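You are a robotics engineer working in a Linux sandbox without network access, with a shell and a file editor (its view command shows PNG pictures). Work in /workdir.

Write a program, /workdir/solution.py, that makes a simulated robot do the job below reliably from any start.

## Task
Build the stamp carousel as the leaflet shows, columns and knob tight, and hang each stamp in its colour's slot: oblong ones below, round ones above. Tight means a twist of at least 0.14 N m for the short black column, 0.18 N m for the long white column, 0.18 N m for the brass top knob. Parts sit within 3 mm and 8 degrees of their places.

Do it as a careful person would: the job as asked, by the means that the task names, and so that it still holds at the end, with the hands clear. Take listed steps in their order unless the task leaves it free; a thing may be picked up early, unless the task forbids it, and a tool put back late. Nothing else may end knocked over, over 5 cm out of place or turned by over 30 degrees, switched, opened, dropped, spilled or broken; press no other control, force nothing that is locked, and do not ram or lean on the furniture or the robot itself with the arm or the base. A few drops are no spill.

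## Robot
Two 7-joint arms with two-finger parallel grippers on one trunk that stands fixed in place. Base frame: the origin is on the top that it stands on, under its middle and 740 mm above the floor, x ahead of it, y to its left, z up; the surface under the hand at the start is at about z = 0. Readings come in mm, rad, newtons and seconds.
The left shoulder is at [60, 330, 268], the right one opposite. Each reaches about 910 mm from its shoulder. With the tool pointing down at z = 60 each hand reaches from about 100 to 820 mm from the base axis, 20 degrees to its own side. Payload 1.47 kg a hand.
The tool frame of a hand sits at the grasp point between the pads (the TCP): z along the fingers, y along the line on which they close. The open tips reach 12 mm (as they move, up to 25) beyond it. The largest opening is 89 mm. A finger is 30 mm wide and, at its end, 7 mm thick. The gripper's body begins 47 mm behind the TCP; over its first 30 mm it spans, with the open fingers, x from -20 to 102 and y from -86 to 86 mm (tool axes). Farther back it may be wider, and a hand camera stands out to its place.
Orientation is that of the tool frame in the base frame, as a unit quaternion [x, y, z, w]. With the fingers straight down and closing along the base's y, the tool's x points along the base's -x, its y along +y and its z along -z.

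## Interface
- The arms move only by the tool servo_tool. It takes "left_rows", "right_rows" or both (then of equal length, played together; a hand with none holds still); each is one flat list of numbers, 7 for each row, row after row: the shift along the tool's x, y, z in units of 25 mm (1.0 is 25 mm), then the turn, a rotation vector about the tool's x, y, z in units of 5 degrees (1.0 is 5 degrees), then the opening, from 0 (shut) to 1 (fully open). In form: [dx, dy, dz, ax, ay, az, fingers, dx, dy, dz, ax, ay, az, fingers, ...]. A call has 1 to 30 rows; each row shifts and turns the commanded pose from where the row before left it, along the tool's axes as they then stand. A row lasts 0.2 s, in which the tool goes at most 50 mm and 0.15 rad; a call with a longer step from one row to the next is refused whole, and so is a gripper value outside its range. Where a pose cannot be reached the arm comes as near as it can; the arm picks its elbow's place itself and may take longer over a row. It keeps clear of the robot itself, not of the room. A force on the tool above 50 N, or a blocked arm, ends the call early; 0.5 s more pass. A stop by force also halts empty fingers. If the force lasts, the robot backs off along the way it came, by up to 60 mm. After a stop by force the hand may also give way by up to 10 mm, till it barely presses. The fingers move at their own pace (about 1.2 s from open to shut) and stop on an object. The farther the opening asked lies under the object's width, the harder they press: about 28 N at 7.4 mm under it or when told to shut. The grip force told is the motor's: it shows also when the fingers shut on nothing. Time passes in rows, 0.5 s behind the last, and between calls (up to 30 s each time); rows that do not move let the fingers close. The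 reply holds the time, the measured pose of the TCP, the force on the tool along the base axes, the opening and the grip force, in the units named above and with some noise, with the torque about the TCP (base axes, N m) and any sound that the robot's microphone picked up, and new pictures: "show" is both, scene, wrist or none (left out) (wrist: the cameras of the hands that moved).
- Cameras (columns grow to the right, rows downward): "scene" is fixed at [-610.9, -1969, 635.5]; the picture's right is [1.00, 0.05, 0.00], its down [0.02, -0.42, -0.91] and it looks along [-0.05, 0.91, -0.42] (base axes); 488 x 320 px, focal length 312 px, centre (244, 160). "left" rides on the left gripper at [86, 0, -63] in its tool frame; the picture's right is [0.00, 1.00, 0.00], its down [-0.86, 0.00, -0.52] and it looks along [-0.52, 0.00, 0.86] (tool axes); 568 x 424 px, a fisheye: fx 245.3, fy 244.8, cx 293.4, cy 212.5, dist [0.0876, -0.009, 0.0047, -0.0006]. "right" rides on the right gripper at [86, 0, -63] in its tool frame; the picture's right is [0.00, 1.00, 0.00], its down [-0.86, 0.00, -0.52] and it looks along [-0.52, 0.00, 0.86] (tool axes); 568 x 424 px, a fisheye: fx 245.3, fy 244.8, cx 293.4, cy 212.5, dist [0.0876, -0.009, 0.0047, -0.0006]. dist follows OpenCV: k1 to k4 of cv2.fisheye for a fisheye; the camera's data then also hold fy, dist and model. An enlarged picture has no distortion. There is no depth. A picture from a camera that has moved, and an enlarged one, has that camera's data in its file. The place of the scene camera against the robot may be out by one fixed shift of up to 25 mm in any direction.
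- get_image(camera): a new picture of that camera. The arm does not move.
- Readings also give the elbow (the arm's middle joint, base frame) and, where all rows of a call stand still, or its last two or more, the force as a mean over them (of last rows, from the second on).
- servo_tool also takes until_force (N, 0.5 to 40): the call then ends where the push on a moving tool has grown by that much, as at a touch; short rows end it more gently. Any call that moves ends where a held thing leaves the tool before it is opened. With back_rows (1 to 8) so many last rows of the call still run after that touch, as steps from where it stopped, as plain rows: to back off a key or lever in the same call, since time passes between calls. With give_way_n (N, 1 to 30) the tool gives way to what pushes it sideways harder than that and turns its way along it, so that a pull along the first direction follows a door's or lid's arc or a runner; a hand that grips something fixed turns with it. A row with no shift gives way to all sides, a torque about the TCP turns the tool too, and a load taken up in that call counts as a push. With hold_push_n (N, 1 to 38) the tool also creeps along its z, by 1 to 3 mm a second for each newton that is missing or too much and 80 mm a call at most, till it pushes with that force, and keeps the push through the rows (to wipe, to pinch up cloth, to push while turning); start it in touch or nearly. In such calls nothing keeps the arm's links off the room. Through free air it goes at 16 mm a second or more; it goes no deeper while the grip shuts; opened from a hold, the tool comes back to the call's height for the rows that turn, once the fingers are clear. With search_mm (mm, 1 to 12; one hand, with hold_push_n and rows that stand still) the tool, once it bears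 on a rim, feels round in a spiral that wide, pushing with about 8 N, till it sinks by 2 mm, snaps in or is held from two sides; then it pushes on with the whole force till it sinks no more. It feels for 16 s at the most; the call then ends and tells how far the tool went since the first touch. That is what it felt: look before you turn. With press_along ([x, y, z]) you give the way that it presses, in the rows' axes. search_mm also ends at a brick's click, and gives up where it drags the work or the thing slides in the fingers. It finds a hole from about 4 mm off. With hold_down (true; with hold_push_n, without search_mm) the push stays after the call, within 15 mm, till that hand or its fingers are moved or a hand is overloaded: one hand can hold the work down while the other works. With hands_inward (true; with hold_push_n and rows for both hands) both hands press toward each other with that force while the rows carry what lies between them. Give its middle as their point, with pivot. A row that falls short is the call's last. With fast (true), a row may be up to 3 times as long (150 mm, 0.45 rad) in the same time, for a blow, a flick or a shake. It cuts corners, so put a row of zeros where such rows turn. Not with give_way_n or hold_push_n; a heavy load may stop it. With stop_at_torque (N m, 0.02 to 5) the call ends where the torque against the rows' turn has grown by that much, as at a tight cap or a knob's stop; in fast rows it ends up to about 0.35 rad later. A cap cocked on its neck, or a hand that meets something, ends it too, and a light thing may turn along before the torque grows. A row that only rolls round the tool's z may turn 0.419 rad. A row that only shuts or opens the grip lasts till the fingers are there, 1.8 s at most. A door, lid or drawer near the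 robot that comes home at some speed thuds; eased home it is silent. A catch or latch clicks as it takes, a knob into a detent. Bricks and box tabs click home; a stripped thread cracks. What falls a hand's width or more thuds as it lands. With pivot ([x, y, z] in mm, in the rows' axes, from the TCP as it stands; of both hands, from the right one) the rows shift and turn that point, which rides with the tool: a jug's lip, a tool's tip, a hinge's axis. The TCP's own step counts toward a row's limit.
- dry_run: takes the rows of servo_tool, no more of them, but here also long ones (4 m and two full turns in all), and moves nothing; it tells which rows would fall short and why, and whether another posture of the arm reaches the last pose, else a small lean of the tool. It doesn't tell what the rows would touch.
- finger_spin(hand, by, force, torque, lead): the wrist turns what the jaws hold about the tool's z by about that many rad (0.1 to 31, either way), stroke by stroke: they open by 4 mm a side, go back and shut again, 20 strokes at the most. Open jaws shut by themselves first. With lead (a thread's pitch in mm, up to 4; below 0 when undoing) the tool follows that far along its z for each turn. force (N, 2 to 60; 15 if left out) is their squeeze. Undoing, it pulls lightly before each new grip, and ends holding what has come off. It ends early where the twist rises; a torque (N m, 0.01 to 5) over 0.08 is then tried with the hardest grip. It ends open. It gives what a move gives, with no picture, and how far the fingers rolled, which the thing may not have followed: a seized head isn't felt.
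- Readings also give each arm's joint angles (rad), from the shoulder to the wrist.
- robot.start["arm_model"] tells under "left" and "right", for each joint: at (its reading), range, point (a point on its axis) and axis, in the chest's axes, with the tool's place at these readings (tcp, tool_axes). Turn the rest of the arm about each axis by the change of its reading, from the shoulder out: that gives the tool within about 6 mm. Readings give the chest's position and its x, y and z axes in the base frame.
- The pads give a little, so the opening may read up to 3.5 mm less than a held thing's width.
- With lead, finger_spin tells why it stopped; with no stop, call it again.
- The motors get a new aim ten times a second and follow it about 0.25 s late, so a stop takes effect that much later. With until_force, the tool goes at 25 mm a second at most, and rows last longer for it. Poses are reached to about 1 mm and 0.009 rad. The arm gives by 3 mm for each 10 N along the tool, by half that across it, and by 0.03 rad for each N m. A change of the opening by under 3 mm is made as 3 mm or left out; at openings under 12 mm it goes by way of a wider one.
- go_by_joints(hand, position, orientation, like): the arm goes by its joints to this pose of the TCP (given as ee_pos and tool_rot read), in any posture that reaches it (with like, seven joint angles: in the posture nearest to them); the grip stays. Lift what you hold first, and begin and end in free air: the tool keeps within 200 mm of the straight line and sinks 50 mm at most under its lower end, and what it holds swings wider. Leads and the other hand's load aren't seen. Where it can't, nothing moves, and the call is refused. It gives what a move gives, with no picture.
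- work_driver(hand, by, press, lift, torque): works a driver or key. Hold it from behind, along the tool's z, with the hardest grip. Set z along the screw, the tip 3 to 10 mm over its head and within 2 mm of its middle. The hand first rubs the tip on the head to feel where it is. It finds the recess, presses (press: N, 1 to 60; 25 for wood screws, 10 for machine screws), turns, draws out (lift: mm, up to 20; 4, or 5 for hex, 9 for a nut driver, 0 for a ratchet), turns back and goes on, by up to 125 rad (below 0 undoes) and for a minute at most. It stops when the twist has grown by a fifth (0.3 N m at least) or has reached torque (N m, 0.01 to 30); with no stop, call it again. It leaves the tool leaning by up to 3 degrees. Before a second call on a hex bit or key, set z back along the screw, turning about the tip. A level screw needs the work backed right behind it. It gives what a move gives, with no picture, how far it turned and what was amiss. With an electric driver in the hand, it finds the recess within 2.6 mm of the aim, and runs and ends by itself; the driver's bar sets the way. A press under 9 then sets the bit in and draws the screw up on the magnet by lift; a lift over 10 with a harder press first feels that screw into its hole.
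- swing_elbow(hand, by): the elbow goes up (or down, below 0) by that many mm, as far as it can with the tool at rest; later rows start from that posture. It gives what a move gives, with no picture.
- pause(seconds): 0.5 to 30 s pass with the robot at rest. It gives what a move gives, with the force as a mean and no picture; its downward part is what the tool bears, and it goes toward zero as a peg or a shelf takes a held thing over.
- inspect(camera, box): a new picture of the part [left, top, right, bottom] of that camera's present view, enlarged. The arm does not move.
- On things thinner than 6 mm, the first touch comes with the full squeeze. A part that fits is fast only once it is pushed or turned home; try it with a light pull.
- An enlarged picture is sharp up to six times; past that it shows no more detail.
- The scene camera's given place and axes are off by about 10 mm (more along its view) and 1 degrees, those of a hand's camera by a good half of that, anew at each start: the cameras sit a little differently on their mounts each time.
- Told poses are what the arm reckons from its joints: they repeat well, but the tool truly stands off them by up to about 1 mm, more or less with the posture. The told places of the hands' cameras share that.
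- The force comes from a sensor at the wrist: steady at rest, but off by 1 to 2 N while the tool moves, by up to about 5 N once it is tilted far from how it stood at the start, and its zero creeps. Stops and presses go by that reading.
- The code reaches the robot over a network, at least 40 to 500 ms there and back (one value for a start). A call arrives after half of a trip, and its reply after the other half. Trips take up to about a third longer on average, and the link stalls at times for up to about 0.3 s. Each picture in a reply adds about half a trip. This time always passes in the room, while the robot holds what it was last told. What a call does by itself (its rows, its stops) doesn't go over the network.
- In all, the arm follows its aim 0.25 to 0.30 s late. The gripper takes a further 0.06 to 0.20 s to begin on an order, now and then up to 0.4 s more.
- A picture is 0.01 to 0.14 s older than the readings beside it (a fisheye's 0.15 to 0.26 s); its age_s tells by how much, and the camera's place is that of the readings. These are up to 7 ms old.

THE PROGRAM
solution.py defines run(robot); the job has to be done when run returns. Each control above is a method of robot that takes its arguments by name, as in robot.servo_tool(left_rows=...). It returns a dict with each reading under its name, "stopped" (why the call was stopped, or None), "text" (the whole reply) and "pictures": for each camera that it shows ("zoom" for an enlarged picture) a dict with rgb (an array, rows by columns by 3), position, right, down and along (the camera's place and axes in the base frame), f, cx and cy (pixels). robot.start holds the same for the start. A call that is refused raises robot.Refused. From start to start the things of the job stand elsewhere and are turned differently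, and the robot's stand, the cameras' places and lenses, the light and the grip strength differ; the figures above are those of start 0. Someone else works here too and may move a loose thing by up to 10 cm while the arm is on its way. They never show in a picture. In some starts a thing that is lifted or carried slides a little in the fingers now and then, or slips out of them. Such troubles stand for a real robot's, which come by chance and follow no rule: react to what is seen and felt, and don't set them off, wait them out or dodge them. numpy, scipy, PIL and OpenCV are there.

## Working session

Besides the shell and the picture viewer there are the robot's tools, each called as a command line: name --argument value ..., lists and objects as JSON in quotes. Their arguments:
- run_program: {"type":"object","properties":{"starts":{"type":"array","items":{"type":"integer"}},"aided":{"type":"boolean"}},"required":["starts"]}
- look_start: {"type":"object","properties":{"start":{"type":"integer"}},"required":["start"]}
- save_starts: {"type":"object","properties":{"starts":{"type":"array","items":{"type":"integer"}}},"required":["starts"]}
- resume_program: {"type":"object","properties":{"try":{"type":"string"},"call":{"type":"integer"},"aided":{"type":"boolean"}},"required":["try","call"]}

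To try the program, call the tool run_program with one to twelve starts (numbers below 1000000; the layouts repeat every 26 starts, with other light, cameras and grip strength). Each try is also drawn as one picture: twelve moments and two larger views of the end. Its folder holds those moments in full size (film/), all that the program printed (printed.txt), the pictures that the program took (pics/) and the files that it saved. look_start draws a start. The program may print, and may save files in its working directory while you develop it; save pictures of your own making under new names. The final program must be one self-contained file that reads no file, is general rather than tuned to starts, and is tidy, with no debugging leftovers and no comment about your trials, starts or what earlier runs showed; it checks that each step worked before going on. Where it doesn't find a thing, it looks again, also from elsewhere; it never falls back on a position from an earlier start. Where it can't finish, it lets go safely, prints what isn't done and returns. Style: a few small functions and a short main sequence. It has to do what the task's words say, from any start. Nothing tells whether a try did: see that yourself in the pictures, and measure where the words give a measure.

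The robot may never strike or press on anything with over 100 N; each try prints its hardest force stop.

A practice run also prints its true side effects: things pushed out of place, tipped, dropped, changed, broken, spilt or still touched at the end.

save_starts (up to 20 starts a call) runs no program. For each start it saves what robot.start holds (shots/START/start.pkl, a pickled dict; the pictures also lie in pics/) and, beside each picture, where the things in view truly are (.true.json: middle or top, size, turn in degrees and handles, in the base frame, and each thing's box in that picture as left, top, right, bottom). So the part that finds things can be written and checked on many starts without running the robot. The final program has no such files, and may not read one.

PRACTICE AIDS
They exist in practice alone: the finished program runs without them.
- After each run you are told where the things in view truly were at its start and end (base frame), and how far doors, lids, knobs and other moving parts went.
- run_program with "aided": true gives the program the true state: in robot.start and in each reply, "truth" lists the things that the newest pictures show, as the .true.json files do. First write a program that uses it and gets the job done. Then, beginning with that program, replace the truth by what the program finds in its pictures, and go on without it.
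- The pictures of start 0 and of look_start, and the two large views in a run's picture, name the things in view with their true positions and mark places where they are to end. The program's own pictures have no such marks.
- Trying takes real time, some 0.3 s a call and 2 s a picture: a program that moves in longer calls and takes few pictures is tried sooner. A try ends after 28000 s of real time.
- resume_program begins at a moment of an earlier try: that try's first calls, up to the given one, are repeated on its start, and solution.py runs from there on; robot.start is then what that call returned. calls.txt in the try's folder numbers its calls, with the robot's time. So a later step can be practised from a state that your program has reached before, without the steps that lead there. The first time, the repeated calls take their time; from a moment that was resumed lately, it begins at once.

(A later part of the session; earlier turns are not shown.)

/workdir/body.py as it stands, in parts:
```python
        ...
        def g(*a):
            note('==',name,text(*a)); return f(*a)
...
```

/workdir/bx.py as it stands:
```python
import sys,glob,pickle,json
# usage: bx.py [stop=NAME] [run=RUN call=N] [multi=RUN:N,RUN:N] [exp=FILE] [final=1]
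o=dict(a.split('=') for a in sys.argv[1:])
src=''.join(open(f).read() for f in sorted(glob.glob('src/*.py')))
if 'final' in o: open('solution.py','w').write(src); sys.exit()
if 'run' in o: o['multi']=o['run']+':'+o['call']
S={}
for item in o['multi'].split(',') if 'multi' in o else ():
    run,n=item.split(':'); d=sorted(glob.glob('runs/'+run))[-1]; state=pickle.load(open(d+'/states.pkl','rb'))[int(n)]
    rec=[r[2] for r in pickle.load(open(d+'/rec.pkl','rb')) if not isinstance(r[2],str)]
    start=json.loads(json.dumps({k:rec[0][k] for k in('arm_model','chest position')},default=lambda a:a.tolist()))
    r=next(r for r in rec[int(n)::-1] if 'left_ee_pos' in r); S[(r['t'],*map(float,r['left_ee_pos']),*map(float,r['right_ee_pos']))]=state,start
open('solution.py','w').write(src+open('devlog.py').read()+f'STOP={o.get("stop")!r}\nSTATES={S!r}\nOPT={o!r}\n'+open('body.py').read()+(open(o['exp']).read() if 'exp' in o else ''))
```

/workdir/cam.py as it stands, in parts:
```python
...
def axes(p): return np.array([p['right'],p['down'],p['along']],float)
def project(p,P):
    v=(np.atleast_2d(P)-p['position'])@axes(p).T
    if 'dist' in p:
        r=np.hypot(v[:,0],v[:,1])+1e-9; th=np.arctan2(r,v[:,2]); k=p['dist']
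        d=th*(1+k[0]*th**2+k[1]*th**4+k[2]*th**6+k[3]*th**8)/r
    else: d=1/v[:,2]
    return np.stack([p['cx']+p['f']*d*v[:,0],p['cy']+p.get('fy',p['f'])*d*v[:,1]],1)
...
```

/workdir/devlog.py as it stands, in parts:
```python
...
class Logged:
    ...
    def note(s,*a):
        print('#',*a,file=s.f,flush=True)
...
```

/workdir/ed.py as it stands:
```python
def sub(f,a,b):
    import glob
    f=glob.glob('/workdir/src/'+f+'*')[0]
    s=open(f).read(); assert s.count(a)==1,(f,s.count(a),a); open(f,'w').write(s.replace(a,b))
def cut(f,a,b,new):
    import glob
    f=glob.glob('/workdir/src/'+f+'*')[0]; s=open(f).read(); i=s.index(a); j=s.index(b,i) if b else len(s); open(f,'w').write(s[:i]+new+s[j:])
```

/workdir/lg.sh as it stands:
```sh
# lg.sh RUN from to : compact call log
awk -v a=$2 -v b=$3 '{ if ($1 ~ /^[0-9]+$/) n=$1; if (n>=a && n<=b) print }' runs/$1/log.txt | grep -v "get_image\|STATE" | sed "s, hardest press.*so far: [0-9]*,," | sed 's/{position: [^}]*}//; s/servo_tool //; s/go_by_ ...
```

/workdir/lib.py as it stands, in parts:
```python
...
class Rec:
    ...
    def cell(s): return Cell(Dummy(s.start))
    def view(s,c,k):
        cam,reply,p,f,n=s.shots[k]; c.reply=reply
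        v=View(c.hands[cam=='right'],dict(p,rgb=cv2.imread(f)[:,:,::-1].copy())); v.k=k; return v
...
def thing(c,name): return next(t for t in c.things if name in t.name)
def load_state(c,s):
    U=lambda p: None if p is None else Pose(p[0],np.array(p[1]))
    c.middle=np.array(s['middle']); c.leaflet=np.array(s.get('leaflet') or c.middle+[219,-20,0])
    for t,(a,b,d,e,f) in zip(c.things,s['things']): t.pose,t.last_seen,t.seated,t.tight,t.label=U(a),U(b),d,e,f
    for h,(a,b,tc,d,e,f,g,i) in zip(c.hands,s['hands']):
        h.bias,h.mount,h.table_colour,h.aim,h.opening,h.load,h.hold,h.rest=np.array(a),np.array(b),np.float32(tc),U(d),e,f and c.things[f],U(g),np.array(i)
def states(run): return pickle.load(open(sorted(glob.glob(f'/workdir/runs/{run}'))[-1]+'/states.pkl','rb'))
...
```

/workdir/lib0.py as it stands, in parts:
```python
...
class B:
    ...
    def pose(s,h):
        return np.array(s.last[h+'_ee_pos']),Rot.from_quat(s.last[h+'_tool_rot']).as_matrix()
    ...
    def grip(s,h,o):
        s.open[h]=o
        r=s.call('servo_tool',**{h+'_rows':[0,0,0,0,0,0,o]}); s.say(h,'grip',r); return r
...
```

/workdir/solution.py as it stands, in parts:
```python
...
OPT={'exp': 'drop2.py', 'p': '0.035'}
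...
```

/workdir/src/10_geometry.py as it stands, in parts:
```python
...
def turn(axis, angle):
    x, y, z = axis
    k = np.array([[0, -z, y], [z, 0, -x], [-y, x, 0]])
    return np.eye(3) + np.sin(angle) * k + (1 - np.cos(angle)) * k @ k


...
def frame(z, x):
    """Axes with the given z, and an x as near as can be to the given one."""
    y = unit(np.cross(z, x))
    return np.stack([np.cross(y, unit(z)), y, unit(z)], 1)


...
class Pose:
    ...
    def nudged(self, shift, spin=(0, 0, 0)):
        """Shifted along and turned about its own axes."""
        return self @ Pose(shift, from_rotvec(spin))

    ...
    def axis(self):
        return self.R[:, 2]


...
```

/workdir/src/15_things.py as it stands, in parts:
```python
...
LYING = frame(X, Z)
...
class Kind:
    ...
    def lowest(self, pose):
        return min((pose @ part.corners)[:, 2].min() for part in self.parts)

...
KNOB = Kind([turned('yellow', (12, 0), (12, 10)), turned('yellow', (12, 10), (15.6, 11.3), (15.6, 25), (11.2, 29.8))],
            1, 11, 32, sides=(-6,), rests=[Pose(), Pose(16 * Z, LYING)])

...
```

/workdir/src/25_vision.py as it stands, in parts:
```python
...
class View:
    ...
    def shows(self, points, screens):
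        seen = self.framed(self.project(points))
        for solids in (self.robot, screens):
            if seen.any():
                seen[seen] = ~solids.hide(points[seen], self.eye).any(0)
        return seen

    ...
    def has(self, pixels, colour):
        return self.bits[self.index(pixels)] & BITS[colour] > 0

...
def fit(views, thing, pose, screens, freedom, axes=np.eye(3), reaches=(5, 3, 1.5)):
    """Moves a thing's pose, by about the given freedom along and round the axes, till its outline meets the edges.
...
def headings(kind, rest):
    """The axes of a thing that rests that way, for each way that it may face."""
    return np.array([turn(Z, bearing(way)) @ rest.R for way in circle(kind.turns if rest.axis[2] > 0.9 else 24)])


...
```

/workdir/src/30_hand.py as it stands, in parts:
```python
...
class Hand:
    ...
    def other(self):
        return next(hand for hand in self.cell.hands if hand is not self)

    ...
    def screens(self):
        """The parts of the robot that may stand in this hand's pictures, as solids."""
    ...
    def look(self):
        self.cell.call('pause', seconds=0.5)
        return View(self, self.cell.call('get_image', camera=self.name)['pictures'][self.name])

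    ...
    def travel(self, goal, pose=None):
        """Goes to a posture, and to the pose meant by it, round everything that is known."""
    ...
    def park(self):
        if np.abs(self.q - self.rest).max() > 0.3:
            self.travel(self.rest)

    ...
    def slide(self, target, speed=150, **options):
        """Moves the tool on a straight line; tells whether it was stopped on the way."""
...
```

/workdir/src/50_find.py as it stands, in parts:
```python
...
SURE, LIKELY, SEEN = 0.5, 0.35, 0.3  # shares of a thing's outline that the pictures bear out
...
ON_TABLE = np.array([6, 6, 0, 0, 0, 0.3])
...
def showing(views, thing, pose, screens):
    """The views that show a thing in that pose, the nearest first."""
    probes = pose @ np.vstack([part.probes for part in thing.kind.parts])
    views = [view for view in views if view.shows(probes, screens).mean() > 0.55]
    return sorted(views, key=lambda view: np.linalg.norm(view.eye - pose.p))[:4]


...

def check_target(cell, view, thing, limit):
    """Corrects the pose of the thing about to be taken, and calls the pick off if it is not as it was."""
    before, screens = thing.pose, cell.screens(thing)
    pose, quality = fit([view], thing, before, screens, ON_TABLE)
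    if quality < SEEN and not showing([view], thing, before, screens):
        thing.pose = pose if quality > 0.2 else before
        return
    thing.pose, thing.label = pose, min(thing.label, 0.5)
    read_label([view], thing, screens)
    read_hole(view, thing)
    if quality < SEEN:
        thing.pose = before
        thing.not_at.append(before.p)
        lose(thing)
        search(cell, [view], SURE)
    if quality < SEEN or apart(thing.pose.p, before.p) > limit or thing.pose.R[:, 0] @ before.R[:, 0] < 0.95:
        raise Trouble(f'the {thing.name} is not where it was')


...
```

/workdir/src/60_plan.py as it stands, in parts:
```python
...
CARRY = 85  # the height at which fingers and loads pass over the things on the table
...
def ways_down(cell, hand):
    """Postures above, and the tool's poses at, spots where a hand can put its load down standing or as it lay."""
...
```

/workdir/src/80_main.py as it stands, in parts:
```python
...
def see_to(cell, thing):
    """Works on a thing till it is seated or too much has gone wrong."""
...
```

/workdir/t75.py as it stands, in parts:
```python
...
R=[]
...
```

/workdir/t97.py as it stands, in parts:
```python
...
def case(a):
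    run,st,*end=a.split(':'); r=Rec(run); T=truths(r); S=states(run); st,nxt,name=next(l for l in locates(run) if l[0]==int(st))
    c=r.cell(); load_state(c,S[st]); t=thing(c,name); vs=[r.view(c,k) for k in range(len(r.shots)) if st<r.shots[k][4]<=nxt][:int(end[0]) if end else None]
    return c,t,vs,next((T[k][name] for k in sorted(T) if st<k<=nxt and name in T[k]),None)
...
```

```bash
cd /workdir && cat > t112.py <<'E'
from t97 import *
UP=Pose(KNOB.height*Z,turn(Y,np.pi)); M=KNOB.height/2*Z
def overlap(view,t,pose,sc):
    m=pose@M; ax=frame(m-view.eye,view.axes[1]); g=np.mgrid[-24:25:1.,-24:25:1.,0:1].reshape(3,-1).T; g=g[np.linalg.norm(g,axis=1)<24]; pts=m+g@ax.T
    seen=view.shows(pts,sc); brass=view.has(view.project(pts),'yellow')|view.has(view.project(pts),'orange')
    if seen.mean()<.9 or brass.sum()<100: return np.nan
    def cover(p):
        o=np.zeros(len(pts),bool)
        for part in KNOB.parts:
            l=(p@part.corners-view.eye)@ax; f=l[:,:2]/l[:,2:]*np.linalg.norm(m-view.eye); im=np.zeros((49,49),np.uint8)
            cv2.fillConvexPoly(im,np.int32(cv2.convexHull(np.float32(f*.975+24))*16),1,8,4); o|=im[np.int32(g[:,1]+24),np.int32(g[:,0]+24)]>0
        return o
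    c=cover(pose); c=cover(pose+(pts[brass].mean(0)-pts[c].mean(0)))
    return (c&brass)[seen].sum()/(c|brass)[seen].sum()
def judge(vs,t,m,sc):
    out=[]
    for rest in (KNOB.rests[0],UP,KNOB.rests[1]):
        P=[Pose(m-a@M,a) for a in (headings(KNOB,rest) if rest is not UP else [UP.R])]
        s=[np.nanmean([overlap(v,t,p,sc) for v in vs]) for p in P]
        if np.isnan(s).all(): return None
        k=np.nanargmax(s); out.append((s[k],max(fit(vs,t,p,sc,ON_TABLE)[1] for p in P[::3]+[P[k]])))
    return 'iou %.3f %.3f %.3f  fit %.2f %.2f %.2f'%tuple(np.array(out).T.flat)
import warnings; warnings.simplefilter('ignore')
if __name__=='__main__':
  for a,m in (('078_start34:865',[234,98,15]),('078_start36:603',[37,-65,15]),('078_start36:649',[67,-65,15])):
    c,t,vs,tr=case(a); sc=c.screens(); m=np.array(m,float); print(a,judge(showing(vs,t,Pose(m-M),sc),t,m,sc))
  for n in (30,31,34,36,37,39):
    run=f'078_start{n}'; r=Rec(run); S=states(run); c=r.cell(); n0=min(k for k in S if isinstance(k,int)); load_state(c,S[n0]); t=thing(c,'knob'); sc=c.screens(t)
    vs=[r.view(c,k) for k in range(len(r.shots)) if r.shots[k][4]<=min(n0,85)]; print(n,'survey',judge(showing(vs,t,t.pose,sc),t,t.pose@M,sc))
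    F=[(k,v) for k,v in S.items() if not isinstance(k,int) and v[1:3]==('check_target','brass knob')]
    for k,v in F[:4]+F[4::9]:
        load_state(c,v[7]); view=r.view(c,v[6]-1); p=Pose(v[4][0],np.array(v[4][1])); print('  ',n,k[0],'d%.0f'%np.linalg.norm(view.eye-p.p),'q%.2f'%v[5],judge([view],t,p@M,c.screens(t)),flush=True)
E
python3 t112.py
```

```text
078_start34:865 iou 0.795 0.813 0.767  fit 0.70 0.50 0.72
078_start36:603 iou 0.707 0.722 0.676  fit 0.57 0.59 0.46
078_start36:649 iou 0.766 0.777 0.751  fit 0.62 0.51 0.74
30 survey iou 0.890 0.847 0.854  fit 0.79 0.61 0.57
   30 726 d183 q0.81 iou 0.878 0.871 0.832  fit 0.80 0.60 0.60
   30 730 d120 q0.74 iou 0.918 0.864 0.891  fit 0.76 0.58 0.59
31 survey iou 0.849 0.842 0.817  fit 0.72 0.55 0.54
   31 1092 d192 q0.98 iou 0.966 0.939 0.891  fit 0.98 0.47 0.50
   31 1096 d139 q0.60 iou 0.860 0.874 0.853  fit 0.59 0.52 0.42
   31 1111 d189 q0.80 iou 0.897 0.874 0.843  fit 0.80 0.57 0.50
   31 1115 d129 q0.79 iou 0.940 0.880 0.906  fit 0.81 0.61 0.61
34 survey iou 0.824 0.788 0.823  fit 0.78 0.51 0.56
   34 854 d179 q0.75 iou 0.865 0.848 0.827  fit 0.75 0.48 0.47
   34 858 d118 q0.76 iou 0.926 0.868 0.897  fit 0.75 0.53 0.62
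   34 882 d175 q0.44 iou 0.806 0.740 0.853  fit 0.46 0.34 0.72
   34 886 d113 q0.41 iou 0.775 0.741 0.887  fit 0.39 0.40 0.76
   34 895 d175 q0.36 iou 0.787 0.779 0.898  fit 0.41 0.48 0.75
   34 946 d115 q0.38 iou 0.738 0.733 0.889  fit 0.40 0.46 0.71
   34 1001 d176 q0.44 iou 0.785 0.785 0.903  fit 0.43 0.46 0.78
   34 1054 d175 q0.47 iou 0.782 0.770 0.893  fit 0.47 0.41 0.74
   34 1104 d115 q0.44 iou 0.720 0.720 0.863  fit 0.44 0.46 0.73
   34 1153 d176 q0.41 iou 0.779 0.780 0.893  fit 0.44 0.48 0.75
   34 1210 d115 q0.40 iou 0.727 0.724 0.872  fit 0.38 0.48 0.73
   34 1261 d114 q0.41 iou 0.721 0.720 0.867  fit 0.40 0.47 0.74
   34 1311 d113 q0.43 iou 0.732 0.730 0.857  fit 0.42 0.40 0.71
   34 1359 d115 q0.40 iou 0.732 0.732 0.901  fit 0.41 0.47 0.73
   34 1408 d115 q0.45 iou 0.723 0.723 0.878  fit 0.43 0.48 0.71
36 survey iou 0.838 0.807 0.832  fit 0.70 0.47 0.54
   36 592 d190 q0.81 iou 0.875 0.919 0.855  fit 0.82 0.69 0.50
   36 596 d132 q0.71 iou 0.889 0.848 0.843  fit 0.72 0.47 0.45
   36 634 d179 q0.54 iou 0.855 0.866 0.853  fit 0.52 0.68 0.66
   36 640 d157 q0.56 iou 0.869 0.887 0.835  fit 0.54 0.66 0.43
   36 644 d121 q0.57 None
   36 794 d189 q0.43 iou 0.803 0.792 0.834  fit 0.49 0.43 0.65
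   36 989 d126 q0.51 iou 0.835 0.854 0.895  fit 0.46 0.48 0.69
   36 1065 d189 q0.61 iou 0.794 0.772 0.813  fit 0.50 0.53 0.65
   36 1117 d127 q0.48 iou 0.771 0.749 0.856  fit 0.47 0.46 0.71
   36 1173 d189 q0.48 iou 0.809 0.788 0.817  fit 0.43 0.48 0.71
   36 1225 d127 q0.52 iou 0.798 0.771 0.872  fit 0.54 0.51 0.70
   36 1303 d188 q0.53 iou 0.837 0.864 0.869  fit 0.52 0.54 0.80
   36 1428 d126 q0.44 iou 0.797 0.774 0.887  fit 0.47 0.46 0.68
   36 1483 d188 q0.40 iou 0.839 0.807 0.851  fit 0.48 0.44 0.77
   36 1535 d126 q0.53 iou 0.804 0.778 0.877  fit 0.52 0.49 0.71
   36 1588 d188 q0.59 iou 0.830 0.813 0.868  fit 0.48 0.49 0.79
   36 1639 d126 q0.53 iou 0.819 0.802 0.883  fit 0.52 0.46 0.72
   36 1728 d189 q0.49 iou 0.801 0.775 0.820  fit 0.51 0.53 0.73
37 survey iou 0.818 0.817 0.779  fit 0.91 0.66 0.62
   37 600 d201 q0.81 iou 0.878 0.852 0.828  fit 0.83 0.55 0.52
   37 604 d141 q0.77 iou 0.896 0.840 0.876  fit 0.76 0.60 0.60
   37 630 d171 q0.67 iou 0.812 0.772 0.807  fit 0.65 0.49 0.46
   37 634 d141 q0.69 iou 0.819 0.805 0.835  fit 0.68 0.55 0.57
39 survey iou 0.860 0.836 0.836  fit 0.77 0.57 0.49
   39 147 d187 q0.88 iou 0.884 0.867 0.839  fit 0.82 0.56 0.62
   39 151 d122 q0.75 iou 0.924 0.867 0.893  fit 0.73 0.59 0.58
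```

```bash
cd /workdir && PYTHONPATH=. python3 - <<'E'
from ed import *
sub('15',"rests=[Pose(), Pose(16 * Z, LYING)])","rests=[Pose(), Pose(16 * Z, LYING), Pose(29.8 * Z, turn(Y, np.pi))])")
sub('25',"kind.turns if rest.axis[2] > 0.9 else 24","kind.turns if abs(rest.axis[2]) > 0.9 else 24")
sub('50','''def check_target(cell, view, thing, limit):
''','''def other_attitudes(thing):
    """The other ways in which a knob that has been lost may rest at its spot; from afar, they look much the same."""
    if thing.kind is not KNOB or not thing.last_seen or thing.mounted:
        return []
    half, floor = KNOB.height / 2 * Z, KNOB.lowest(thing.pose) * Z
    return [Pose((thing.pose @ half - axes @ half) * [1, 1, 0] + floor + rest.p, axes)
            for rest in KNOB.rests for axes in headings(KNOB, rest)[::2]]


def check_target(cell, view, thing, limit):
''')
sub('50',"""    pose, quality = fit([view], thing, before, screens, ON_TABLE)
    if quality < SEEN and not showing""","""    finds = [fit([view], thing, guess, screens, ON_TABLE) for guess in [before, *other_attitudes(thing)]]
    pose, quality = max(finds, key=lambda find: find[1] + 0.06 * (find is finds[0]))
    if quality < SEEN and not showing""")
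sub('50',"thing.pose.R[:, 0] @ before.R[:, 0] < 0.95:","(thing.pose.R * before.R).sum(0).min() < 0.95:")
E
awk 'length>120' src/*.py; W=210 sh lg.sh 078_start31 868 925 | grep -E "^# (==|!!|search|fit check_t|STATE)" | grep -v back_off | cut -c1-190; W=210 sh lg.sh 078_start31 725 745 | grep -E "^# (==|!!|search|fit check_t|STATE)" | grep -v back_off | cut -c1-190
```

```text
# !! Trying again:the blue oblong stamp slipped out of the fingers.
# == locate blue oblong stamp
# search blue oblong stamp [  -3.8 -189.8   12.4] ax[-0.4 -0.9  0. ] yaw -27 lab 5.4 0.73* 0.72 0.66 0.66 0.57 0.32 0.31 0.31 0.31 0.31 0.30 0.30 0.29 0.29 0.19 0.13 0.13 0.11 0.10 0.10 0.09
# == take blue oblong stamp right at [  -3.8 -189.8   12.4] open 56 hold axis [-0.9, -0.0, 0.44] d -8
# fit check_target blue oblong stamp q0.45 d[1.1 3.1 0. ] w[ 0.  -0.  -0.4] at[  -2.4 -186.8   12.4]
# fit check_target blue oblong stamp q0.37 d[1.4 1.2 0. ] w[-0.  -0.   1.1] at[  -1.9 -185.3   12.4]
# !! Trying again:the blue oblong stamp is not where it was.
# == find_label blue oblong stamp
# == take blue oblong stamp right at [  -1.9 -185.3   12.4] open 56 hold axis [-0.9, 0.0, 0.44] d 172
# fit check_target blue oblong stamp q0.42 d[-1.  0.  0.] w[ 0.  -0.  -0.7] at[  -2.3 -185.5   12.4]
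# !! Trying again:the blue oblong stamp is not where it was.
# == find_label blue oblong stamp
# == take blue oblong stamp right at [  -2.3 -185.5   12.4] open 56 hold axis [-0.9, 0.0, 0.44] d -8
# fit check_target blue oblong stamp q0.48 d[-0.3 -0.7  0. ] w[-0.  -0.  -0.1] at[  -2.5 -186.3   12.4]
# fit check_target blue oblong stamp q0.33 d[1.7 2.  0. ] w[-0.  -0.   0.5] at[  -1.3 -184.1   12.4]
# !! Trying again:the blue oblong stamp is not where it was.
# == find_label blue oblong stamp
# == take blue oblong stamp right at [  -1.3 -184.1   12.4] open 56 hold axis [-0.9, -0.0, 0.44] d 172
# fit check_target blue oblong stamp q0.44 d[-1.3 -1.1  0. ] w[ 0.   0.  -0.6] at[  -2.  -185.4   12.4]
# !! Trying again:the blue oblong stamp is not where it was.
# == find_label blue oblong stamp
# == take blue oblong stamp right at [  -2.  -185.4   12.4] open 56 hold axis [-0.9, -0.0, 0.44] d -8
# fit check_target blue oblong stamp q0.45 d[-0.3 -0.6  0. ] w[ 0.  -0.   0.2] at[  -2.5 -185.9   12.4]
# fit check_target blue oblong stamp q0.32 d[1.7 1.8 0. ] w[ 0.   0.  -0.3] at[  -0.6 -184.2   12.4]
# !! Trying again:the blue oblong stamp is not where it was.
# == find_label blue oblong stamp
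# == take blue oblong stamp right at [  -0.6 -184.2   12.4] open 56 hold axis [-0.9, -0.0, 0.44] d 172
# search yellow oblong stamp [224.2   2.4  22.6] ax[0.2 0.4 0.9] yaw 143 lab 0.2 0.51* 0.50 0.49 0.49 0.49 0.49 0.49 0.48 0.48 0.48 0.47 0.46 0.45 0.45 0.41 0.38 0.36 0.35 0.34 0.33 0.33 0.3
# == find_label yellow oblong stamp
# == take yellow oblong stamp left at [224.2   2.4  22.6] open 34 hold axis [-0.15, -0.16, -0.98] d 120
# fit check_target yellow oblong stamp q0.11 d[-0.1  2.3  0. ] w[-0.  -0.   3.5] at[225.3   4.1  22.6]
# search yellow oblong stamp LOST 
# !! Trying again:the yellow oblong stamp is not where it was.
# == locate yellow oblong stamp
```

```bash
cd /workdir && PYTHONPATH=. python3 - <<'E'
from ed import *
sub('50',"    thing.pose, thing.label = pose, min(thing.label, 0.5)\n","    thing.pose, thing.label = pose, thing.label if thing.last_seen else min(thing.label, 0.5)\n")
E
cat drop.py
```

```text
# ======== experiment: let things go on the way to their seats
_seat=seat; _dropped={}; _rng=np.random.default_rng(int(_time.time()))
def seat(cell,hand,posture,above):
    t=hand.load
    if _dropped.get(t.name,0)>=int(OPT.get('times',1)) or not any(w in t.name for w in OPT['drop'].split(',')): return _seat(cell,hand,posture,above)
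    _dropped[t.name]=_dropped.get(t.name,0)+1
    hand.other.park(); hand.travel(posture,above); way=way_in(t); tool=above-way[0]; u=_rng.random()
    if t.hangs: shift=way[0] if u<.4 else way[1]+(way[0]-way[1])*_rng.random() if u<.6 else way[1]*[1-.5*(u-.6)/.4,1-.5*(u-.6)/.4,1]
    else: shift=way[0]*(1 if u<.6 else .6)+_rng.normal(0,1.5 if u>.3 else 15,3)*[1,1,0]
    hand.slide(tool+shift); ROBOT.note('DROP',t.name,shift)
    hand.grip(hand.width+6); hand.grip(0)
_search2=search
def _truth(name):
    for n,a,r in ROBOT.rec[::-1]:
        t=isinstance(r,dict) and r.get('truth'); t=t['things'] if isinstance(t,dict) else t or []
        for q in t:
            if q['name'].replace('slotted ','')==name: return q
_locate=locate
def locate(cell,thing):
    try: _locate(cell,thing)
    except Trouble:
        if not thing.hangs: raise
        thing.pose=Pose([2000,0,0]); thing.seated=True
    finally:
        q=_truth(thing.name)
        if q: _b.print('TRUTH',thing.name,'r=%.0f z=%.0f tilt %.0f'%(apart(np.array(q['centre'],float),cell.base.pose.p),q['centre'][2],q['tilt']),'found' if thing.pose and thing.pose.p[0]<1000 else 'NOT')
_see_to=see_to
def see_to(cell,thing):
    _see_to(cell,thing)
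    if not thing.seated and thing.hangs:
        _b.print('GAVE UP',thing.name); thing.pose=Pose([2000,0,0]); thing.seated=True
    return thing.seated
```

```bash
cd /workdir && cat > drop3.py <<'E'

# ======== experiment: the knob is let go over the table again and again
_rng=np.random.default_rng(int(_time.time()*1000)%100000)
def _truth(name):
    for n,a,r in ROBOT.rec[::-1]:
        t=isinstance(r,dict) and r.get('truth'); t=t['things'] if isinstance(t,dict) else t or []
        for q in t:
            if name in q['name']: return q
crowds=lambda cell,thing:False
def seat(cell,hand,posture,above):
    t=hand.load; hand.other.park(); posture,tool=next(ways_down(cell,hand)); hand.travel(posture,tool+CARRY*Z); hand.look()
    _b.print('[%d] HELD tilt %.0f;'%(ROBOT.n,_truth('knob')['tilt']),end=' '); ROBOT.note('DROP')
    hand.slide((hand.aim+_rng.uniform(0,50)*Z).nudged([0,0,0],[*_rng.uniform(-.5,.5,1),_rng.choice([-.7,.7]),0])); t.sought=9
    hand.grip(hand.width+6); hand.grip(0)
_locate=locate
def locate(cell,thing):
    _locate(cell,thing); _b.print('lies tilt %.0f;'%_truth('knob')['tilt'],end=' ')
def build(cell):
    k=cell.things[13]; k.support,k.seat=cell.base,Pose(192*Z)
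    for _ in range(int(OPT['times'])):
        k.sought=0; see_to(cell,k)
        if k.sought<9: _b.print('GAVE UP'); break
    raise SystemExit
E
python3 bx.py exp=drop3.py times=7
```

```text
(no output)
```

run_program --starts '[34,36,27,28]' --aided true

```text
start 34: the program ran to its end; ended at 182 s after 86 calls; force stops 0; side effects: car knob is still touched; picture: runs/079_start34/film.png
truly, at the start (base frame, mm): large slotted disc middle [254.0, 368.0, 8.0], turned 107.0 degrees; red oblong stamp middle [363.0, -236.0, 33.0], turned 83.0 degrees; orange oblong stamp middle [439.0, 139.0, 33.0], turned -152.0 degrees; yellow oblong stamp middle [435.0, -518.0, 33.0], turned -162.0 degrees; green oblong stamp middle [251.0, -513.0, 33.0], turned 132.0 degrees; teal oblong stamp middle [196.0, -88.0, 33.0], turned -82.0 degrees; blue oblong stamp middle [180.0, -466.0, 33.0], turned -102.0 degrees; purple oblong stamp middle [408.0, -105.0, 33.0], turned 139.0 degrees; black oblong stamp middle [465.0, -307.0, 33.0], turned 5.0 degrees; small slotted disc middle [549.0, 430.0, 8.0], turned 42.0 degrees; red round stamp middle [197.0, -291.0, 33.0], turned 102.0 degrees; white round stamp middle [300.0, -230.0, 33.0], turned 7.0 degrees; green round stamp middle [279.0, -312.0, 33.0], turned 153.0 degrees; yellow round stamp middle [451.0, -182.0, 33.0], turned -120.0 degrees; blue round stamp middle [74.0, -185.0, 33.0], turned -150.0 degrees; black round stamp middle [460.0, 37.0, 33.0], turned 11.0 degrees
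truly, at the end (base frame, mm): large slotted disc middle [254.0, 368.0, 8.0], turned 107.0 degrees; red oblong stamp middle [363.0, -236.0, 33.0], turned 83.0 degrees; orange oblong stamp middle [439.0, 139.0, 33.0], turned -152.0 degrees; yellow oblong stamp middle [435.0, -518.0, 33.0], turned -162.0 degrees; green oblong stamp middle [251.0, -513.0, 33.0], turned 132.0 degrees; teal oblong stamp middle [196.0, -88.0, 33.0], turned -82.0 degrees; blue oblong stamp middle [180.0, -466.0, 33.0], turned -102.0 degrees; purple oblong stamp middle [408.0, -105.0, 33.0], turned 139.0 degrees; black oblong stamp middle [465.0, -307.0, 33.0], turned 5.0 degrees; small slotted disc middle [549.0, 430.0, 8.0], turned 42.0 degrees; red round stamp middle [197.0, -291.0, 33.0], turned 102.0 degrees; white round stamp middle [300.0, -230.0, 33.0], turned 7.0 degrees; green round stamp middle [279.0, -312.0, 33.0], turned 153.0 degrees; yellow round stamp middle [451.0, -182.0, 33.0], turned -120.0 degrees; blue round stamp middle [74.0, -185.0, 33.0], turned -150.0 degrees; black round stamp middle [460.0, 37.0, 33.0], turned 11.0 degrees
CRASH TypeError("'NoneType' object is not subscriptable")

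start 36: the program ran to its end; ended at 939 s after 536 calls; force stops 0; side effects: none; picture: runs/079_start36/film.png
truly, at the start (base frame, mm): large slotted disc middle [228.0, 511.0, 8.0], turned -36.0 degrees; red oblong stamp middle [454.0, -18.0, 33.0], turned 173.0 degrees; orange oblong stamp middle [432.0, 57.0, 33.0], turned -33.0 degrees; yellow oblong stamp middle [248.0, -94.0, 33.0], turned 2.0 degrees; green oblong stamp middle [189.0, 109.0, 33.0], turned -17.0 degrees; teal oblong stamp middle [332.0, 235.0, 33.0], turned -4.0 degrees; blue oblong stamp middle [380.0, -288.0, 33.0], turned 145.0 degrees; purple oblong stamp middle [414.0, -154.0, 33.0], turned -163.0 degrees; black oblong stamp middle [310.0, -90.0, 33.0], turned 118.0 degrees; small slotted disc middle [579.0, 541.0, 8.0], turned -1.0 degrees; red round stamp middle [442.0, -216.0, 33.0], turned 55.0 degrees; white round stamp middle [483.0, -343.0, 33.0], turned 157.0 degrees; green round stamp middle [374.0, -212.0, 33.0], turned -128.0 degrees; yellow round stamp middle [331.0, -365.0, 33.0], turned -133.0 degrees; blue round stamp middle [399.0, -87.0, 33.0], turned 118.0 degrees; black round stamp middle [459.0, -88.0, 33.0], turned -165.0 degrees
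truly, at the end (base frame, mm): large slotted disc middle [228.0, 511.0, 8.0], turned -36.0 degrees; red oblong stamp middle [454.0, -18.0, 33.0], turned 173.0 degrees; orange oblong stamp middle [432.0, 57.0, 33.0], turned -33.0 degrees; yellow oblong stamp middle [271.0, -157.0, 11.0], turned 23.0 degrees; green oblong stamp middle [193.0, 119.0, 33.0], turned -28.0 degrees; teal oblong stamp middle [332.0, 235.0, 33.0], turned -4.0 degrees; blue oblong stamp middle [380.0, -288.0, 33.0], turned 145.0 degrees; purple oblong stamp middle [168.0, -39.0, 33.0], turned 143.0 degrees; black oblong stamp middle [310.0, -90.0, 33.0], turned 118.0 degrees; small slotted disc middle [579.0, 541.0, 8.0], turned -1.0 degrees; red round stamp middle [442.0, -216.0, 33.0], turned 55.0 degrees; white round stamp middle [483.0, -343.0, 33.0], turned 157.0 degrees; green round stamp middle [374.0, -212.0, 33.0], turned -128.0 degrees; yellow round stamp middle [331.0, -365.0, 33.0], turned -133.0 degrees; blue round stamp middle [402.0, -83.0, 33.0], turned 112.0 degrees; black round stamp middle [459.0, -88.0, 33.0], turned -165.0 degrees
truly, parts that move: first tall cupboard door turns from 0 (shut) to 90 (open) degrees: 0 at the start, 0 to 0 on the way, 0 at the end
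lies tilt 0; [106] brass knob is not where it was.
[130] HELD tilt 0; lies tilt 0; [162] HELD tilt 0; [162] Trying again: there is no room for the right elbow.
[166] HELD tilt 0; [166] Trying again: there is no room for the right elbow.
[170] HELD tilt 0; [170] Trying again: there is no room for the right elbow.
[174] HELD tilt 0; [174] Trying again: there is no room for the right elbow.
[178] HELD tilt 0; [178] Trying again: there is no room for the right elbow.
[182] HELD tilt 0; [182] Trying again: there is no room for the right elbow.
[186] HELD tilt 0; [186] Trying again: there is no room for the right elbow.
[190] HELD tilt 0; [190] Trying again: there is no room for the right elbow.
[194] HELD tilt 0; lies tilt 0; [220] brass knob is not where it was.
[247] HELD tilt 0; lies tilt 0; [272] brass knob is not where it was.
lies tilt 90; [302] brass knob is not where it was.
[329] brass knob is not where it was.
[335] brass knob is not where it was.
[340] brass knob is not where it was.
[365] HELD tilt 2; [365] Trying again: there is no room for the left elbow.
[369] HELD tilt 2; lies tilt 180; lies tilt 180; [403] brass knob is not where it was.
[427] HELD tilt 0; lies tilt 180; [451] brass knob is not where it was.
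[494] HELD tilt 0; lies tilt 72; [516] brass knob is not where it was.
[531] HELD tilt 72;

start 27: the program ran to its end; ended at 143 s after 73 calls; force stops 0; side effects: car knob is still touched; picture: runs/079_start27/film.png
truly, at the start (base frame, mm): large slotted disc middle [295.0, 473.0, 8.0], turned -118.0 degrees; red oblong stamp middle [123.0, -36.0, 33.0], turned -24.0 degrees; orange oblong stamp middle [442.0, 76.0, 33.0], turned 100.0 degrees; yellow oblong stamp middle [260.0, -85.0, 33.0], turned -120.0 degrees; green oblong stamp middle [491.0, -315.0, 33.0], turned 133.0 degrees; teal oblong stamp middle [370.0, -64.0, 33.0], turned -118.0 degrees; blue oblong stamp middle [447.0, -44.0, 33.0], turned 39.0 degrees; purple oblong stamp middle [143.0, -253.0, 33.0], turned -85.0 degrees; black oblong stamp middle [280.0, -206.0, 33.0], turned 23.0 degrees; small slotted disc middle [613.0, 575.0, 8.0], turned -93.0 degrees; red round stamp middle [310.0, -11.0, 33.0], turned 13.0 degrees; white round stamp middle [464.0, 11.0, 33.0], turned 73.0 degrees; green round stamp middle [149.0, -193.0, 33.0], turned -128.0 degrees; yellow round stamp middle [341.0, -339.0, 33.0], turned 155.0 degrees; blue round stamp middle [208.0, 232.0, 33.0], turned -107.0 degrees; black round stamp middle [260.0, -359.0, 33.0], turned 3.0 degrees
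truly, at the end (base frame, mm): large slotted disc middle [295.0, 473.0, 8.0], turned -118.0 degrees; red oblong stamp middle [123.0, -36.0, 33.0], turned -24.0 degrees; orange oblong stamp middle [442.0, 76.0, 33.0], turned 100.0 degrees; yellow oblong stamp middle [260.0, -85.0, 33.0], turned -120.0 degrees; green oblong stamp middle [491.0, -315.0, 33.0], turned 133.0 degrees; teal oblong stamp middle [370.0, -64.0, 33.0], turned -118.0 degrees; blue oblong stamp middle [447.0, -44.0, 33.0], turned 39.0 degrees; purple oblong stamp middle [143.0, -253.0, 33.0], turned -85.0 degrees; black oblong stamp middle [280.0, -206.0, 33.0], turned 23.0 degrees; small slotted disc middle [613.0, 575.0, 8.0], turned -93.0 degrees; red round stamp middle [310.0, -11.0, 33.0], turned 13.0 degrees; white round stamp middle [464.0, 11.0, 33.0], turned 73.0 degrees; green round stamp middle [149.0, -193.0, 33.0], turned -128.0 degrees; yellow round stamp middle [341.0, -339.0, 33.0], turned 155.0 degrees; blue round stamp middle [208.0, 232.0, 33.0], turned -107.0 degrees; black round stamp middle [260.0, -359.0, 33.0], turned 3.0 degrees
CRASH TypeError("'NoneType' object is not subscriptable")

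start 28: the program ran to its end; ended at 143 s after 71 calls; force stops 0; side effects: car knob is still touched; picture: runs/079_start28/film.png
truly, at the start (base frame, mm): large slotted disc middle [246.0, 487.0, 8.0], turned 48.0 degrees; red oblong stamp middle [318.0, -78.0, 33.0], turned -65.0 degrees; orange oblong stamp middle [335.0, -217.0, 33.0], turned -99.0 degrees; yellow oblong stamp middle [255.0, -273.0, 33.0], turned -151.0 degrees; green oblong stamp middle [530.0, -235.0, 33.0], turned -168.0 degrees; teal oblong stamp middle [452.0, 221.0, 33.0], turned -163.0 degrees; blue oblong stamp middle [194.0, 122.0, 33.0], turned 129.0 degrees; purple oblong stamp middle [195.0, -148.0, 33.0], turned -62.0 degrees; black oblong stamp middle [325.0, -310.0, 33.0], turned -14.0 degrees; small slotted disc middle [562.0, 519.0, 8.0], turned 109.0 degrees; red round stamp middle [412.0, -175.0, 33.0], turned 90.0 degrees; white round stamp middle [167.0, -214.0, 33.0], turned -1.0 degrees; green round stamp middle [390.0, -76.0, 33.0], turned -156.0 degrees; yellow round stamp middle [205.0, -332.0, 33.0], turned 126.0 degrees; blue round stamp middle [434.0, 51.0, 33.0], turned 86.0 degrees; black round stamp middle [156.0, -409.0, 33.0], turned 68.0 degrees
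truly, at the end (base frame, mm): large slotted disc middle [246.0, 487.0, 8.0], turned 48.0 degrees; red oblong stamp middle [318.0, -78.0, 33.0], turned -65.0 degrees; orange oblong stamp middle [335.0, -217.0, 33.0], turned -99.0 degrees; yellow oblong stamp middle [255.0, -273.0, 33.0], turned -151.0 degrees; green oblong stamp middle [530.0, -235.0, 33.0], turned -168.0 degrees; teal oblong stamp middle [452.0, 221.0, 33.0], turned -163.0 degrees; blue oblong stamp middle [194.0, 122.0, 33.0], turned 129.0 degrees; purple oblong stamp middle [195.0, -148.0, 33.0], turned -62.0 degrees; black oblong stamp middle [325.0, -310.0, 33.0], turned -14.0 degrees; small slotted disc middle [562.0, 519.0, 8.0], turned 109.0 degrees; red round stamp middle [412.0, -175.0, 33.0], turned 90.0 degrees; white round stamp middle [167.0, -214.0, 33.0], turned -1.0 degrees; green round stamp middle [390.0, -76.0, 33.0], turned -156.0 degrees; yellow round stamp middle [205.0, -332.0, 33.0], turned 126.0 degrees; blue round stamp middle [434.0, 51.0, 33.0], turned 86.0 degrees; black round stamp middle [156.0, -409.0, 33.0], turned 68.0 degrees
CRASH TypeError("'NoneType' object is not subscriptable")
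```

```bash
cd /workdir && W=200 sh lg.sh 079_start36 80 536 | grep -E "^# (== (take|hand|set)|!! Trying again: the|search|fit check_t|DROP)" | sed 's/brass knob//; s/Trying again: the//; s/fit check_target/ct/' | cut -c1-125 | uniq | head -90
```

```text
# ct  q0.76 d[ 1.8 -0.2  0. ] w[ 0. -0.  0.] at[146.  -13.9   0. ]
# ct  q0.78 d[ 1.9 -0.2  0. ] w[0. 0. 0.] at[146. -14.   0.]
# ct  q0.42 d[ 0.3 -1.1  0. ] w[0.  0.  5.7] at[129.7 -16.8  16. ]
# ct  q0.36 d[ 0.8 -1.9  0. ] w[ 0.   0.  -1.1] at[131.9 -22.7  16. ]
# ct  q0.42 d[ 2.3 -2.3  0. ] w[ 0.   0.  -5.8] at[137.3 -27.8  16. ]
# ct  q0.59 d[-0.3 -1.1  0. ] w[0.  0.  8.4] at[146.8 -29.5  16. ]
# ct  q0.52 d[ 1.1 -0.2  0. ] w[ 0.   0.  -8.9] at[149.9 -28.2  16. ]
# ct  q0.50 d[ 1.9 -0.9  0. ] w[0.  0.  1.6] at[159.2 -21.6  16. ]
# ct  q0.51 d[ 1.4 -1.   0. ] w[ 0.   0.  -0.7] at[160.4 -14.9  16. ]
# ct  q0.44 d[ 3.  -1.4  0. ] w[ 0.   0.  13.2] at[157.3  -4.   16. ]
# ct  q0.55 d[ 2.7 -1.3  0. ] w[0.  0.  8.1] at[151.8  -0.9  16. ]
# ct  q0.48 d[ 1.1 -0.2  0. ] w[0.  0.  1.6] at[144.7   1.   16. ]
# ct  q0.42 d[-0.2  1.2  0. ] w[ 0.   0.  -7.5] at[138.8   1.6  16. ]
# ct  q0.53 d[ 1.1 -0.6  0. ] w[0.  0.  9.1] at[131.   -9.7  16. ]
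# ct  q0.55 d[ 0.4 -0.2  0. ] w[0. 0. 0.] at[144.6 -13.9  29.8]
# ct  q0.77 d[-0.5  0.1  0. ] w[ 0. -0.  0.] at[145.5 -13.8   0. ]
# ct  q0.78 d[-0.4  0.3  0. ] w[0. 0. 0.] at[145.6 -13.7   0. ]
# ct  q0.42 d[-0.3 -0.7  0. ] w[ 0.   0.  -5.8] at[130.9 -12.6  16. ]
# ct  q0.53 d[-0.3  1.9  0. ] w[ 0.   0.  15.5] at[136.1 -23.7  16. ]
# ct  q0.53 d[-0.   0.4  0. ] w[0.  0.  3.3] at[139.5 -27.   16. ]
# ct  q0.57 d[0.3 0.1 0. ] w[ 0.   0.  -8.5] at[143.4 -28.5  16. ]
# ct  q0.42 d[0.4 0.1 0. ] w[ 0.   0.  -3.6] at[152.7 -27.3  16. ]
# ct  q0.39 d[1.  0.3 0. ] w[0.  0.  0.1] at[159.9 -21.   16. ]
# ct  q0.45 d[ 0.9 -1.6  0. ] w[0.  0.  1.2] at[161.8 -15.1  16. ]
# ct  q0.43 d[ 1.2 -0.4  0. ] w[0.  0.  4.7] at[159.2  -5.6  16. ]
# ct  q0.58 d[0.8 0.6 0. ] w[0.  0.  6.2] at[152.3   0.6  16. ]
# ct  q0.61 d[-0.8  1.1  0. ] w[ 0.  0. -7.] at[147.6   1.9  16. ]
# ct  q0.44 d[-1.7  0.6  0. ] w[ 0.   0.  -9.9] at[140.    1.1  16. ]
# ct  q0.45 d[-0.7 -0.8  0. ] w[0.  0.  1.8] at[132.   -7.9  16. ]
# ct  q0.57 d[-0.3  0.2  0. ] w[0. 0. 0.] at[145.7 -13.8  29.8]
# search  [205.9 -54.7   0. ] ax[0. 0. 1.] yaw 0 lab 0.0 0.65*
# == take  right at [205.9 -54.7   0. ] open 50 hold axis [0.0, 0.0, -1.0] d 92
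# ct  q0.62 d[0.1 1.8 0. ] w[0. 0. 0.] at[206.  -52.9   0. ]
# ct  q0.37 d[-2.  -2.6  0. ] w[  0.    0.  -11.6] at[189.3 -53.3  16. ]
# ct  q0.34 d[-0.7 -1.1  0. ] w[0.  0.  0.6] at[192.4 -63.5  16. ]
# ct  q0.44 d[0.  0.9 0. ] w[0.  0.  6.2] at[200.4 -67.6  16. ]
# ct  q0.54 d[0.1 1.3 0. ] w[0.  0.  2.5] at[206.8 -68.3  16. ]
# ct  q0.53 d[0.1 1.2 0. ] w[ 0.   0.  -1.4] at[213.  -66.7  16. ]
# ct  q0.40 d[1.5 1.1 0. ] w[ 0.   0.  -7.8] at[218.7 -63.3  16. ]
# ct  q0.41 d[-1.2  0.1  0. ] w[ 0.   0.  -8.4] at[219.4 -57.5  16. ]
# ct  q0.46 d[ 1.  -1.5  0. ] w[0.  0.  5.2] at[218.8 -47.3  16. ]
# ct  q0.55 d[1.4 1.  0. ] w[ 0.   0.  11.6] at[211.1 -39.1  16. ]
# ct  q0.51 d[0.3 1.3 0. ] w[0.  0.  3.5] at[205.  -38.5  16. ]
# ct  q0.54 d[-0.2  0.8  0. ] w[0.  0.  3.5] at[197.2 -41.6  16. ]
# ct  q0.47 d[-2.6 -0.6  0. ] w[ 0.   0.  -7.2] at[191.8 -45.8  16. ]
# ct  q0.69 d[0.3 0.5 0. ] w[0. 0. 0.] at[206.2 -54.2  29.8]
# == take  right at [206.2 -54.2  29.8] open 42 hold axis [-0.87, -0.0, 0.5] d -77
# ct  q0.72 d[-0.6 -3.4  0. ] w[0. 0. 0.] at[205.6 -57.6  29.8]
# ct  q0.62 d[-0.4 -2.4  0. ] w[0. 0. 0.] at[205.8 -56.6   0. ]
# ct  q0.40 d[ 0.9 -1.   0. ] w[0.  0.  9.3] at[192.4 -58.4  16. ]
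# ct  q0.47 d[ 1.5 -1.7  0. ] w[0.  0.  2.8] at[195.3 -64.1  16. ]
# ct  q0.47 d[-0.2 -1.2  0. ] w[0.  0.  8.1] at[201.1 -69.5  16. ]
# ct  q0.48 d[-0.7 -0.9  0. ] w[0. 0. 0.] at[205.5 -70.   16. ]
# ct  q0.47 d[-1.3 -1.   0. ] w[ 0.   0.  -3.9] at[211.1 -68.7  16. ]
# ct  q0.49 d[-1.3 -3.1  0. ] w[0.  0.  5.3] at[218.7 -63.1  16. ]
# ct  q0.48 d[ 0.3 -3.1  0. ] w[0.  0.  1.2] at[221.4 -56.9  16. ]
# ct  q0.49 d[ 2.2 -2.9  0. ] w[ 0.   0.  10.5] at[219.1 -46.7  16. ]
# ct  q0.48 d[ 0.7 -1.4  0. ] w[0.  0.  0.3] at[214.2 -42.6  16. ]
# ct  q0.47 d[-0.9 -0.5  0. ] w[0.  0.  0.4] at[205.2 -39.8  16. ]
# ct  q0.47 d[-2.6 -1.5  0. ] w[ 0.   0.  -5.7] at[197.9 -41.9  16. ]
# ct  q0.47 d[-1.1 -1.8  0. ] w[0.  0.  2.7] at[191.7 -49.3  16. ]
# ct  q0.72 d[-0.6 -3.4  0. ] w[0. 0. 0.] at[205.6 -57.6  29.8]
# ct  q0.73 d[-0.2  0.2  0. ] w[0. 0. 0.] at[205.4 -57.4  29.8]
# ct  q0.73 d[-0.1  0.7  0. ] w[0. 0. 0.] at[205.5 -56.9   0. ]
# ct  q0.52 d[-0.1  0.   0. ] w[ 0.   0.  -2.4] at[190.6 -56.8  16. ]
# ct  q0.48 d[ 0. -0.  0.] w[ 0.   0.  -2.9] at[192.2 -64.2  16. ]
# ct  q0.46 d[0.1 0.8 0. ] w[ 0.   0.  -0.8] at[198.  -69.6  16. ]
# ct  q0.42 d[-0.2  0.4  0. ] w[ 0.   0.  -0.3] at[205.3 -72.1  16. ]
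# ct  q0.50 d[-0.3  0.7  0. ] w[ 0.   0.  -3.4] at[211.7 -70.3  16. ]
# ct  q0.46 d[-0.2  0.3  0. ] w[ 0.   0.  -0.5] at[218.2 -64.9  16. ]
# ct  q0.52 d[-0.  -0.1  0. ] w[0.  0.  1.6] at[220.4 -57.1  16. ]
# ct  q0.52 d[0.6 0.9 0. ] w[ 0.   0.  -2.9] at[219.6 -50.1  16. ]
# ct  q0.47 d[0.5 1.6 0. ] w[ 0.   0.  -1.7] at[214.  -43.4  16. ]
# ct  q0.48 d[-0.4  1.6  0. ] w[ 0.   0.  -1.7] at[205.8 -41.1  16. ]
# ct  q0.48 d[-0.9  1.   0. ] w[ 0.   0.  -1.4] at[197.6 -43.4  16. ]
# ct  q0.48 d[-0.9  0.1  0. ] w[ 0.  0. -6.] at[192.9 -48.2  16. ]
# ct  q0.73 d[-0.2  0.2  0. ] w[0. 0. 0.] at[205.4 -57.4  29.8]
# == hand_over  right
# DROP
# search  [186.8 -78.9   0. ] ax[0. 0. 1.] yaw 0 lab 0.0 0.86*
# == take  right at [186.8 -78.9   0. ] open 50 hold axis [0.0, 0.0, -1.0] d 33
# ct  q0.82 d[0.4 0.3 0. ] w[0. 0. 0.] at[187.2 -78.7   0. ]
# ct  q0.56 d[ 0.5 -0.9  0. ] w[ 0.   0.  -0.9] at[172.4 -79.6  16. ]
# ct  q0.39 d[ 0.2 -1.4  0. ] w[ 0.   0.  -3.3] at[173.6 -86.7  16. ]
# ct  q0.59 d[-1.4  1.3  0. ] w[0.  0.  5.7] at[179.7 -91.4  16. ]
# ct  q0.41 d[-1.2 -1.2  0. ] w[0.  0.  9.1] at[188.8 -94.8  16. ]
# ct  q0.53 d[-0.8 -0.1  0. ] w[ 0.   0.  -3.5] at[192.4 -92.5  16. ]
# ct  q0.46 d[0.7 0.6 0. ] w[ 0.  0. -8.] at[198.9 -88.1  16. ]
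# ct  q0.50 d[ 0.7 -1.8  0. ] w[0.  0.  7.8] at[202.2 -78.1  16. ]
# ct  q0.50 d[0.6 0.1 0. ] w[ 0.   0.  -0.7] at[200.5 -71.6  16. ]
```

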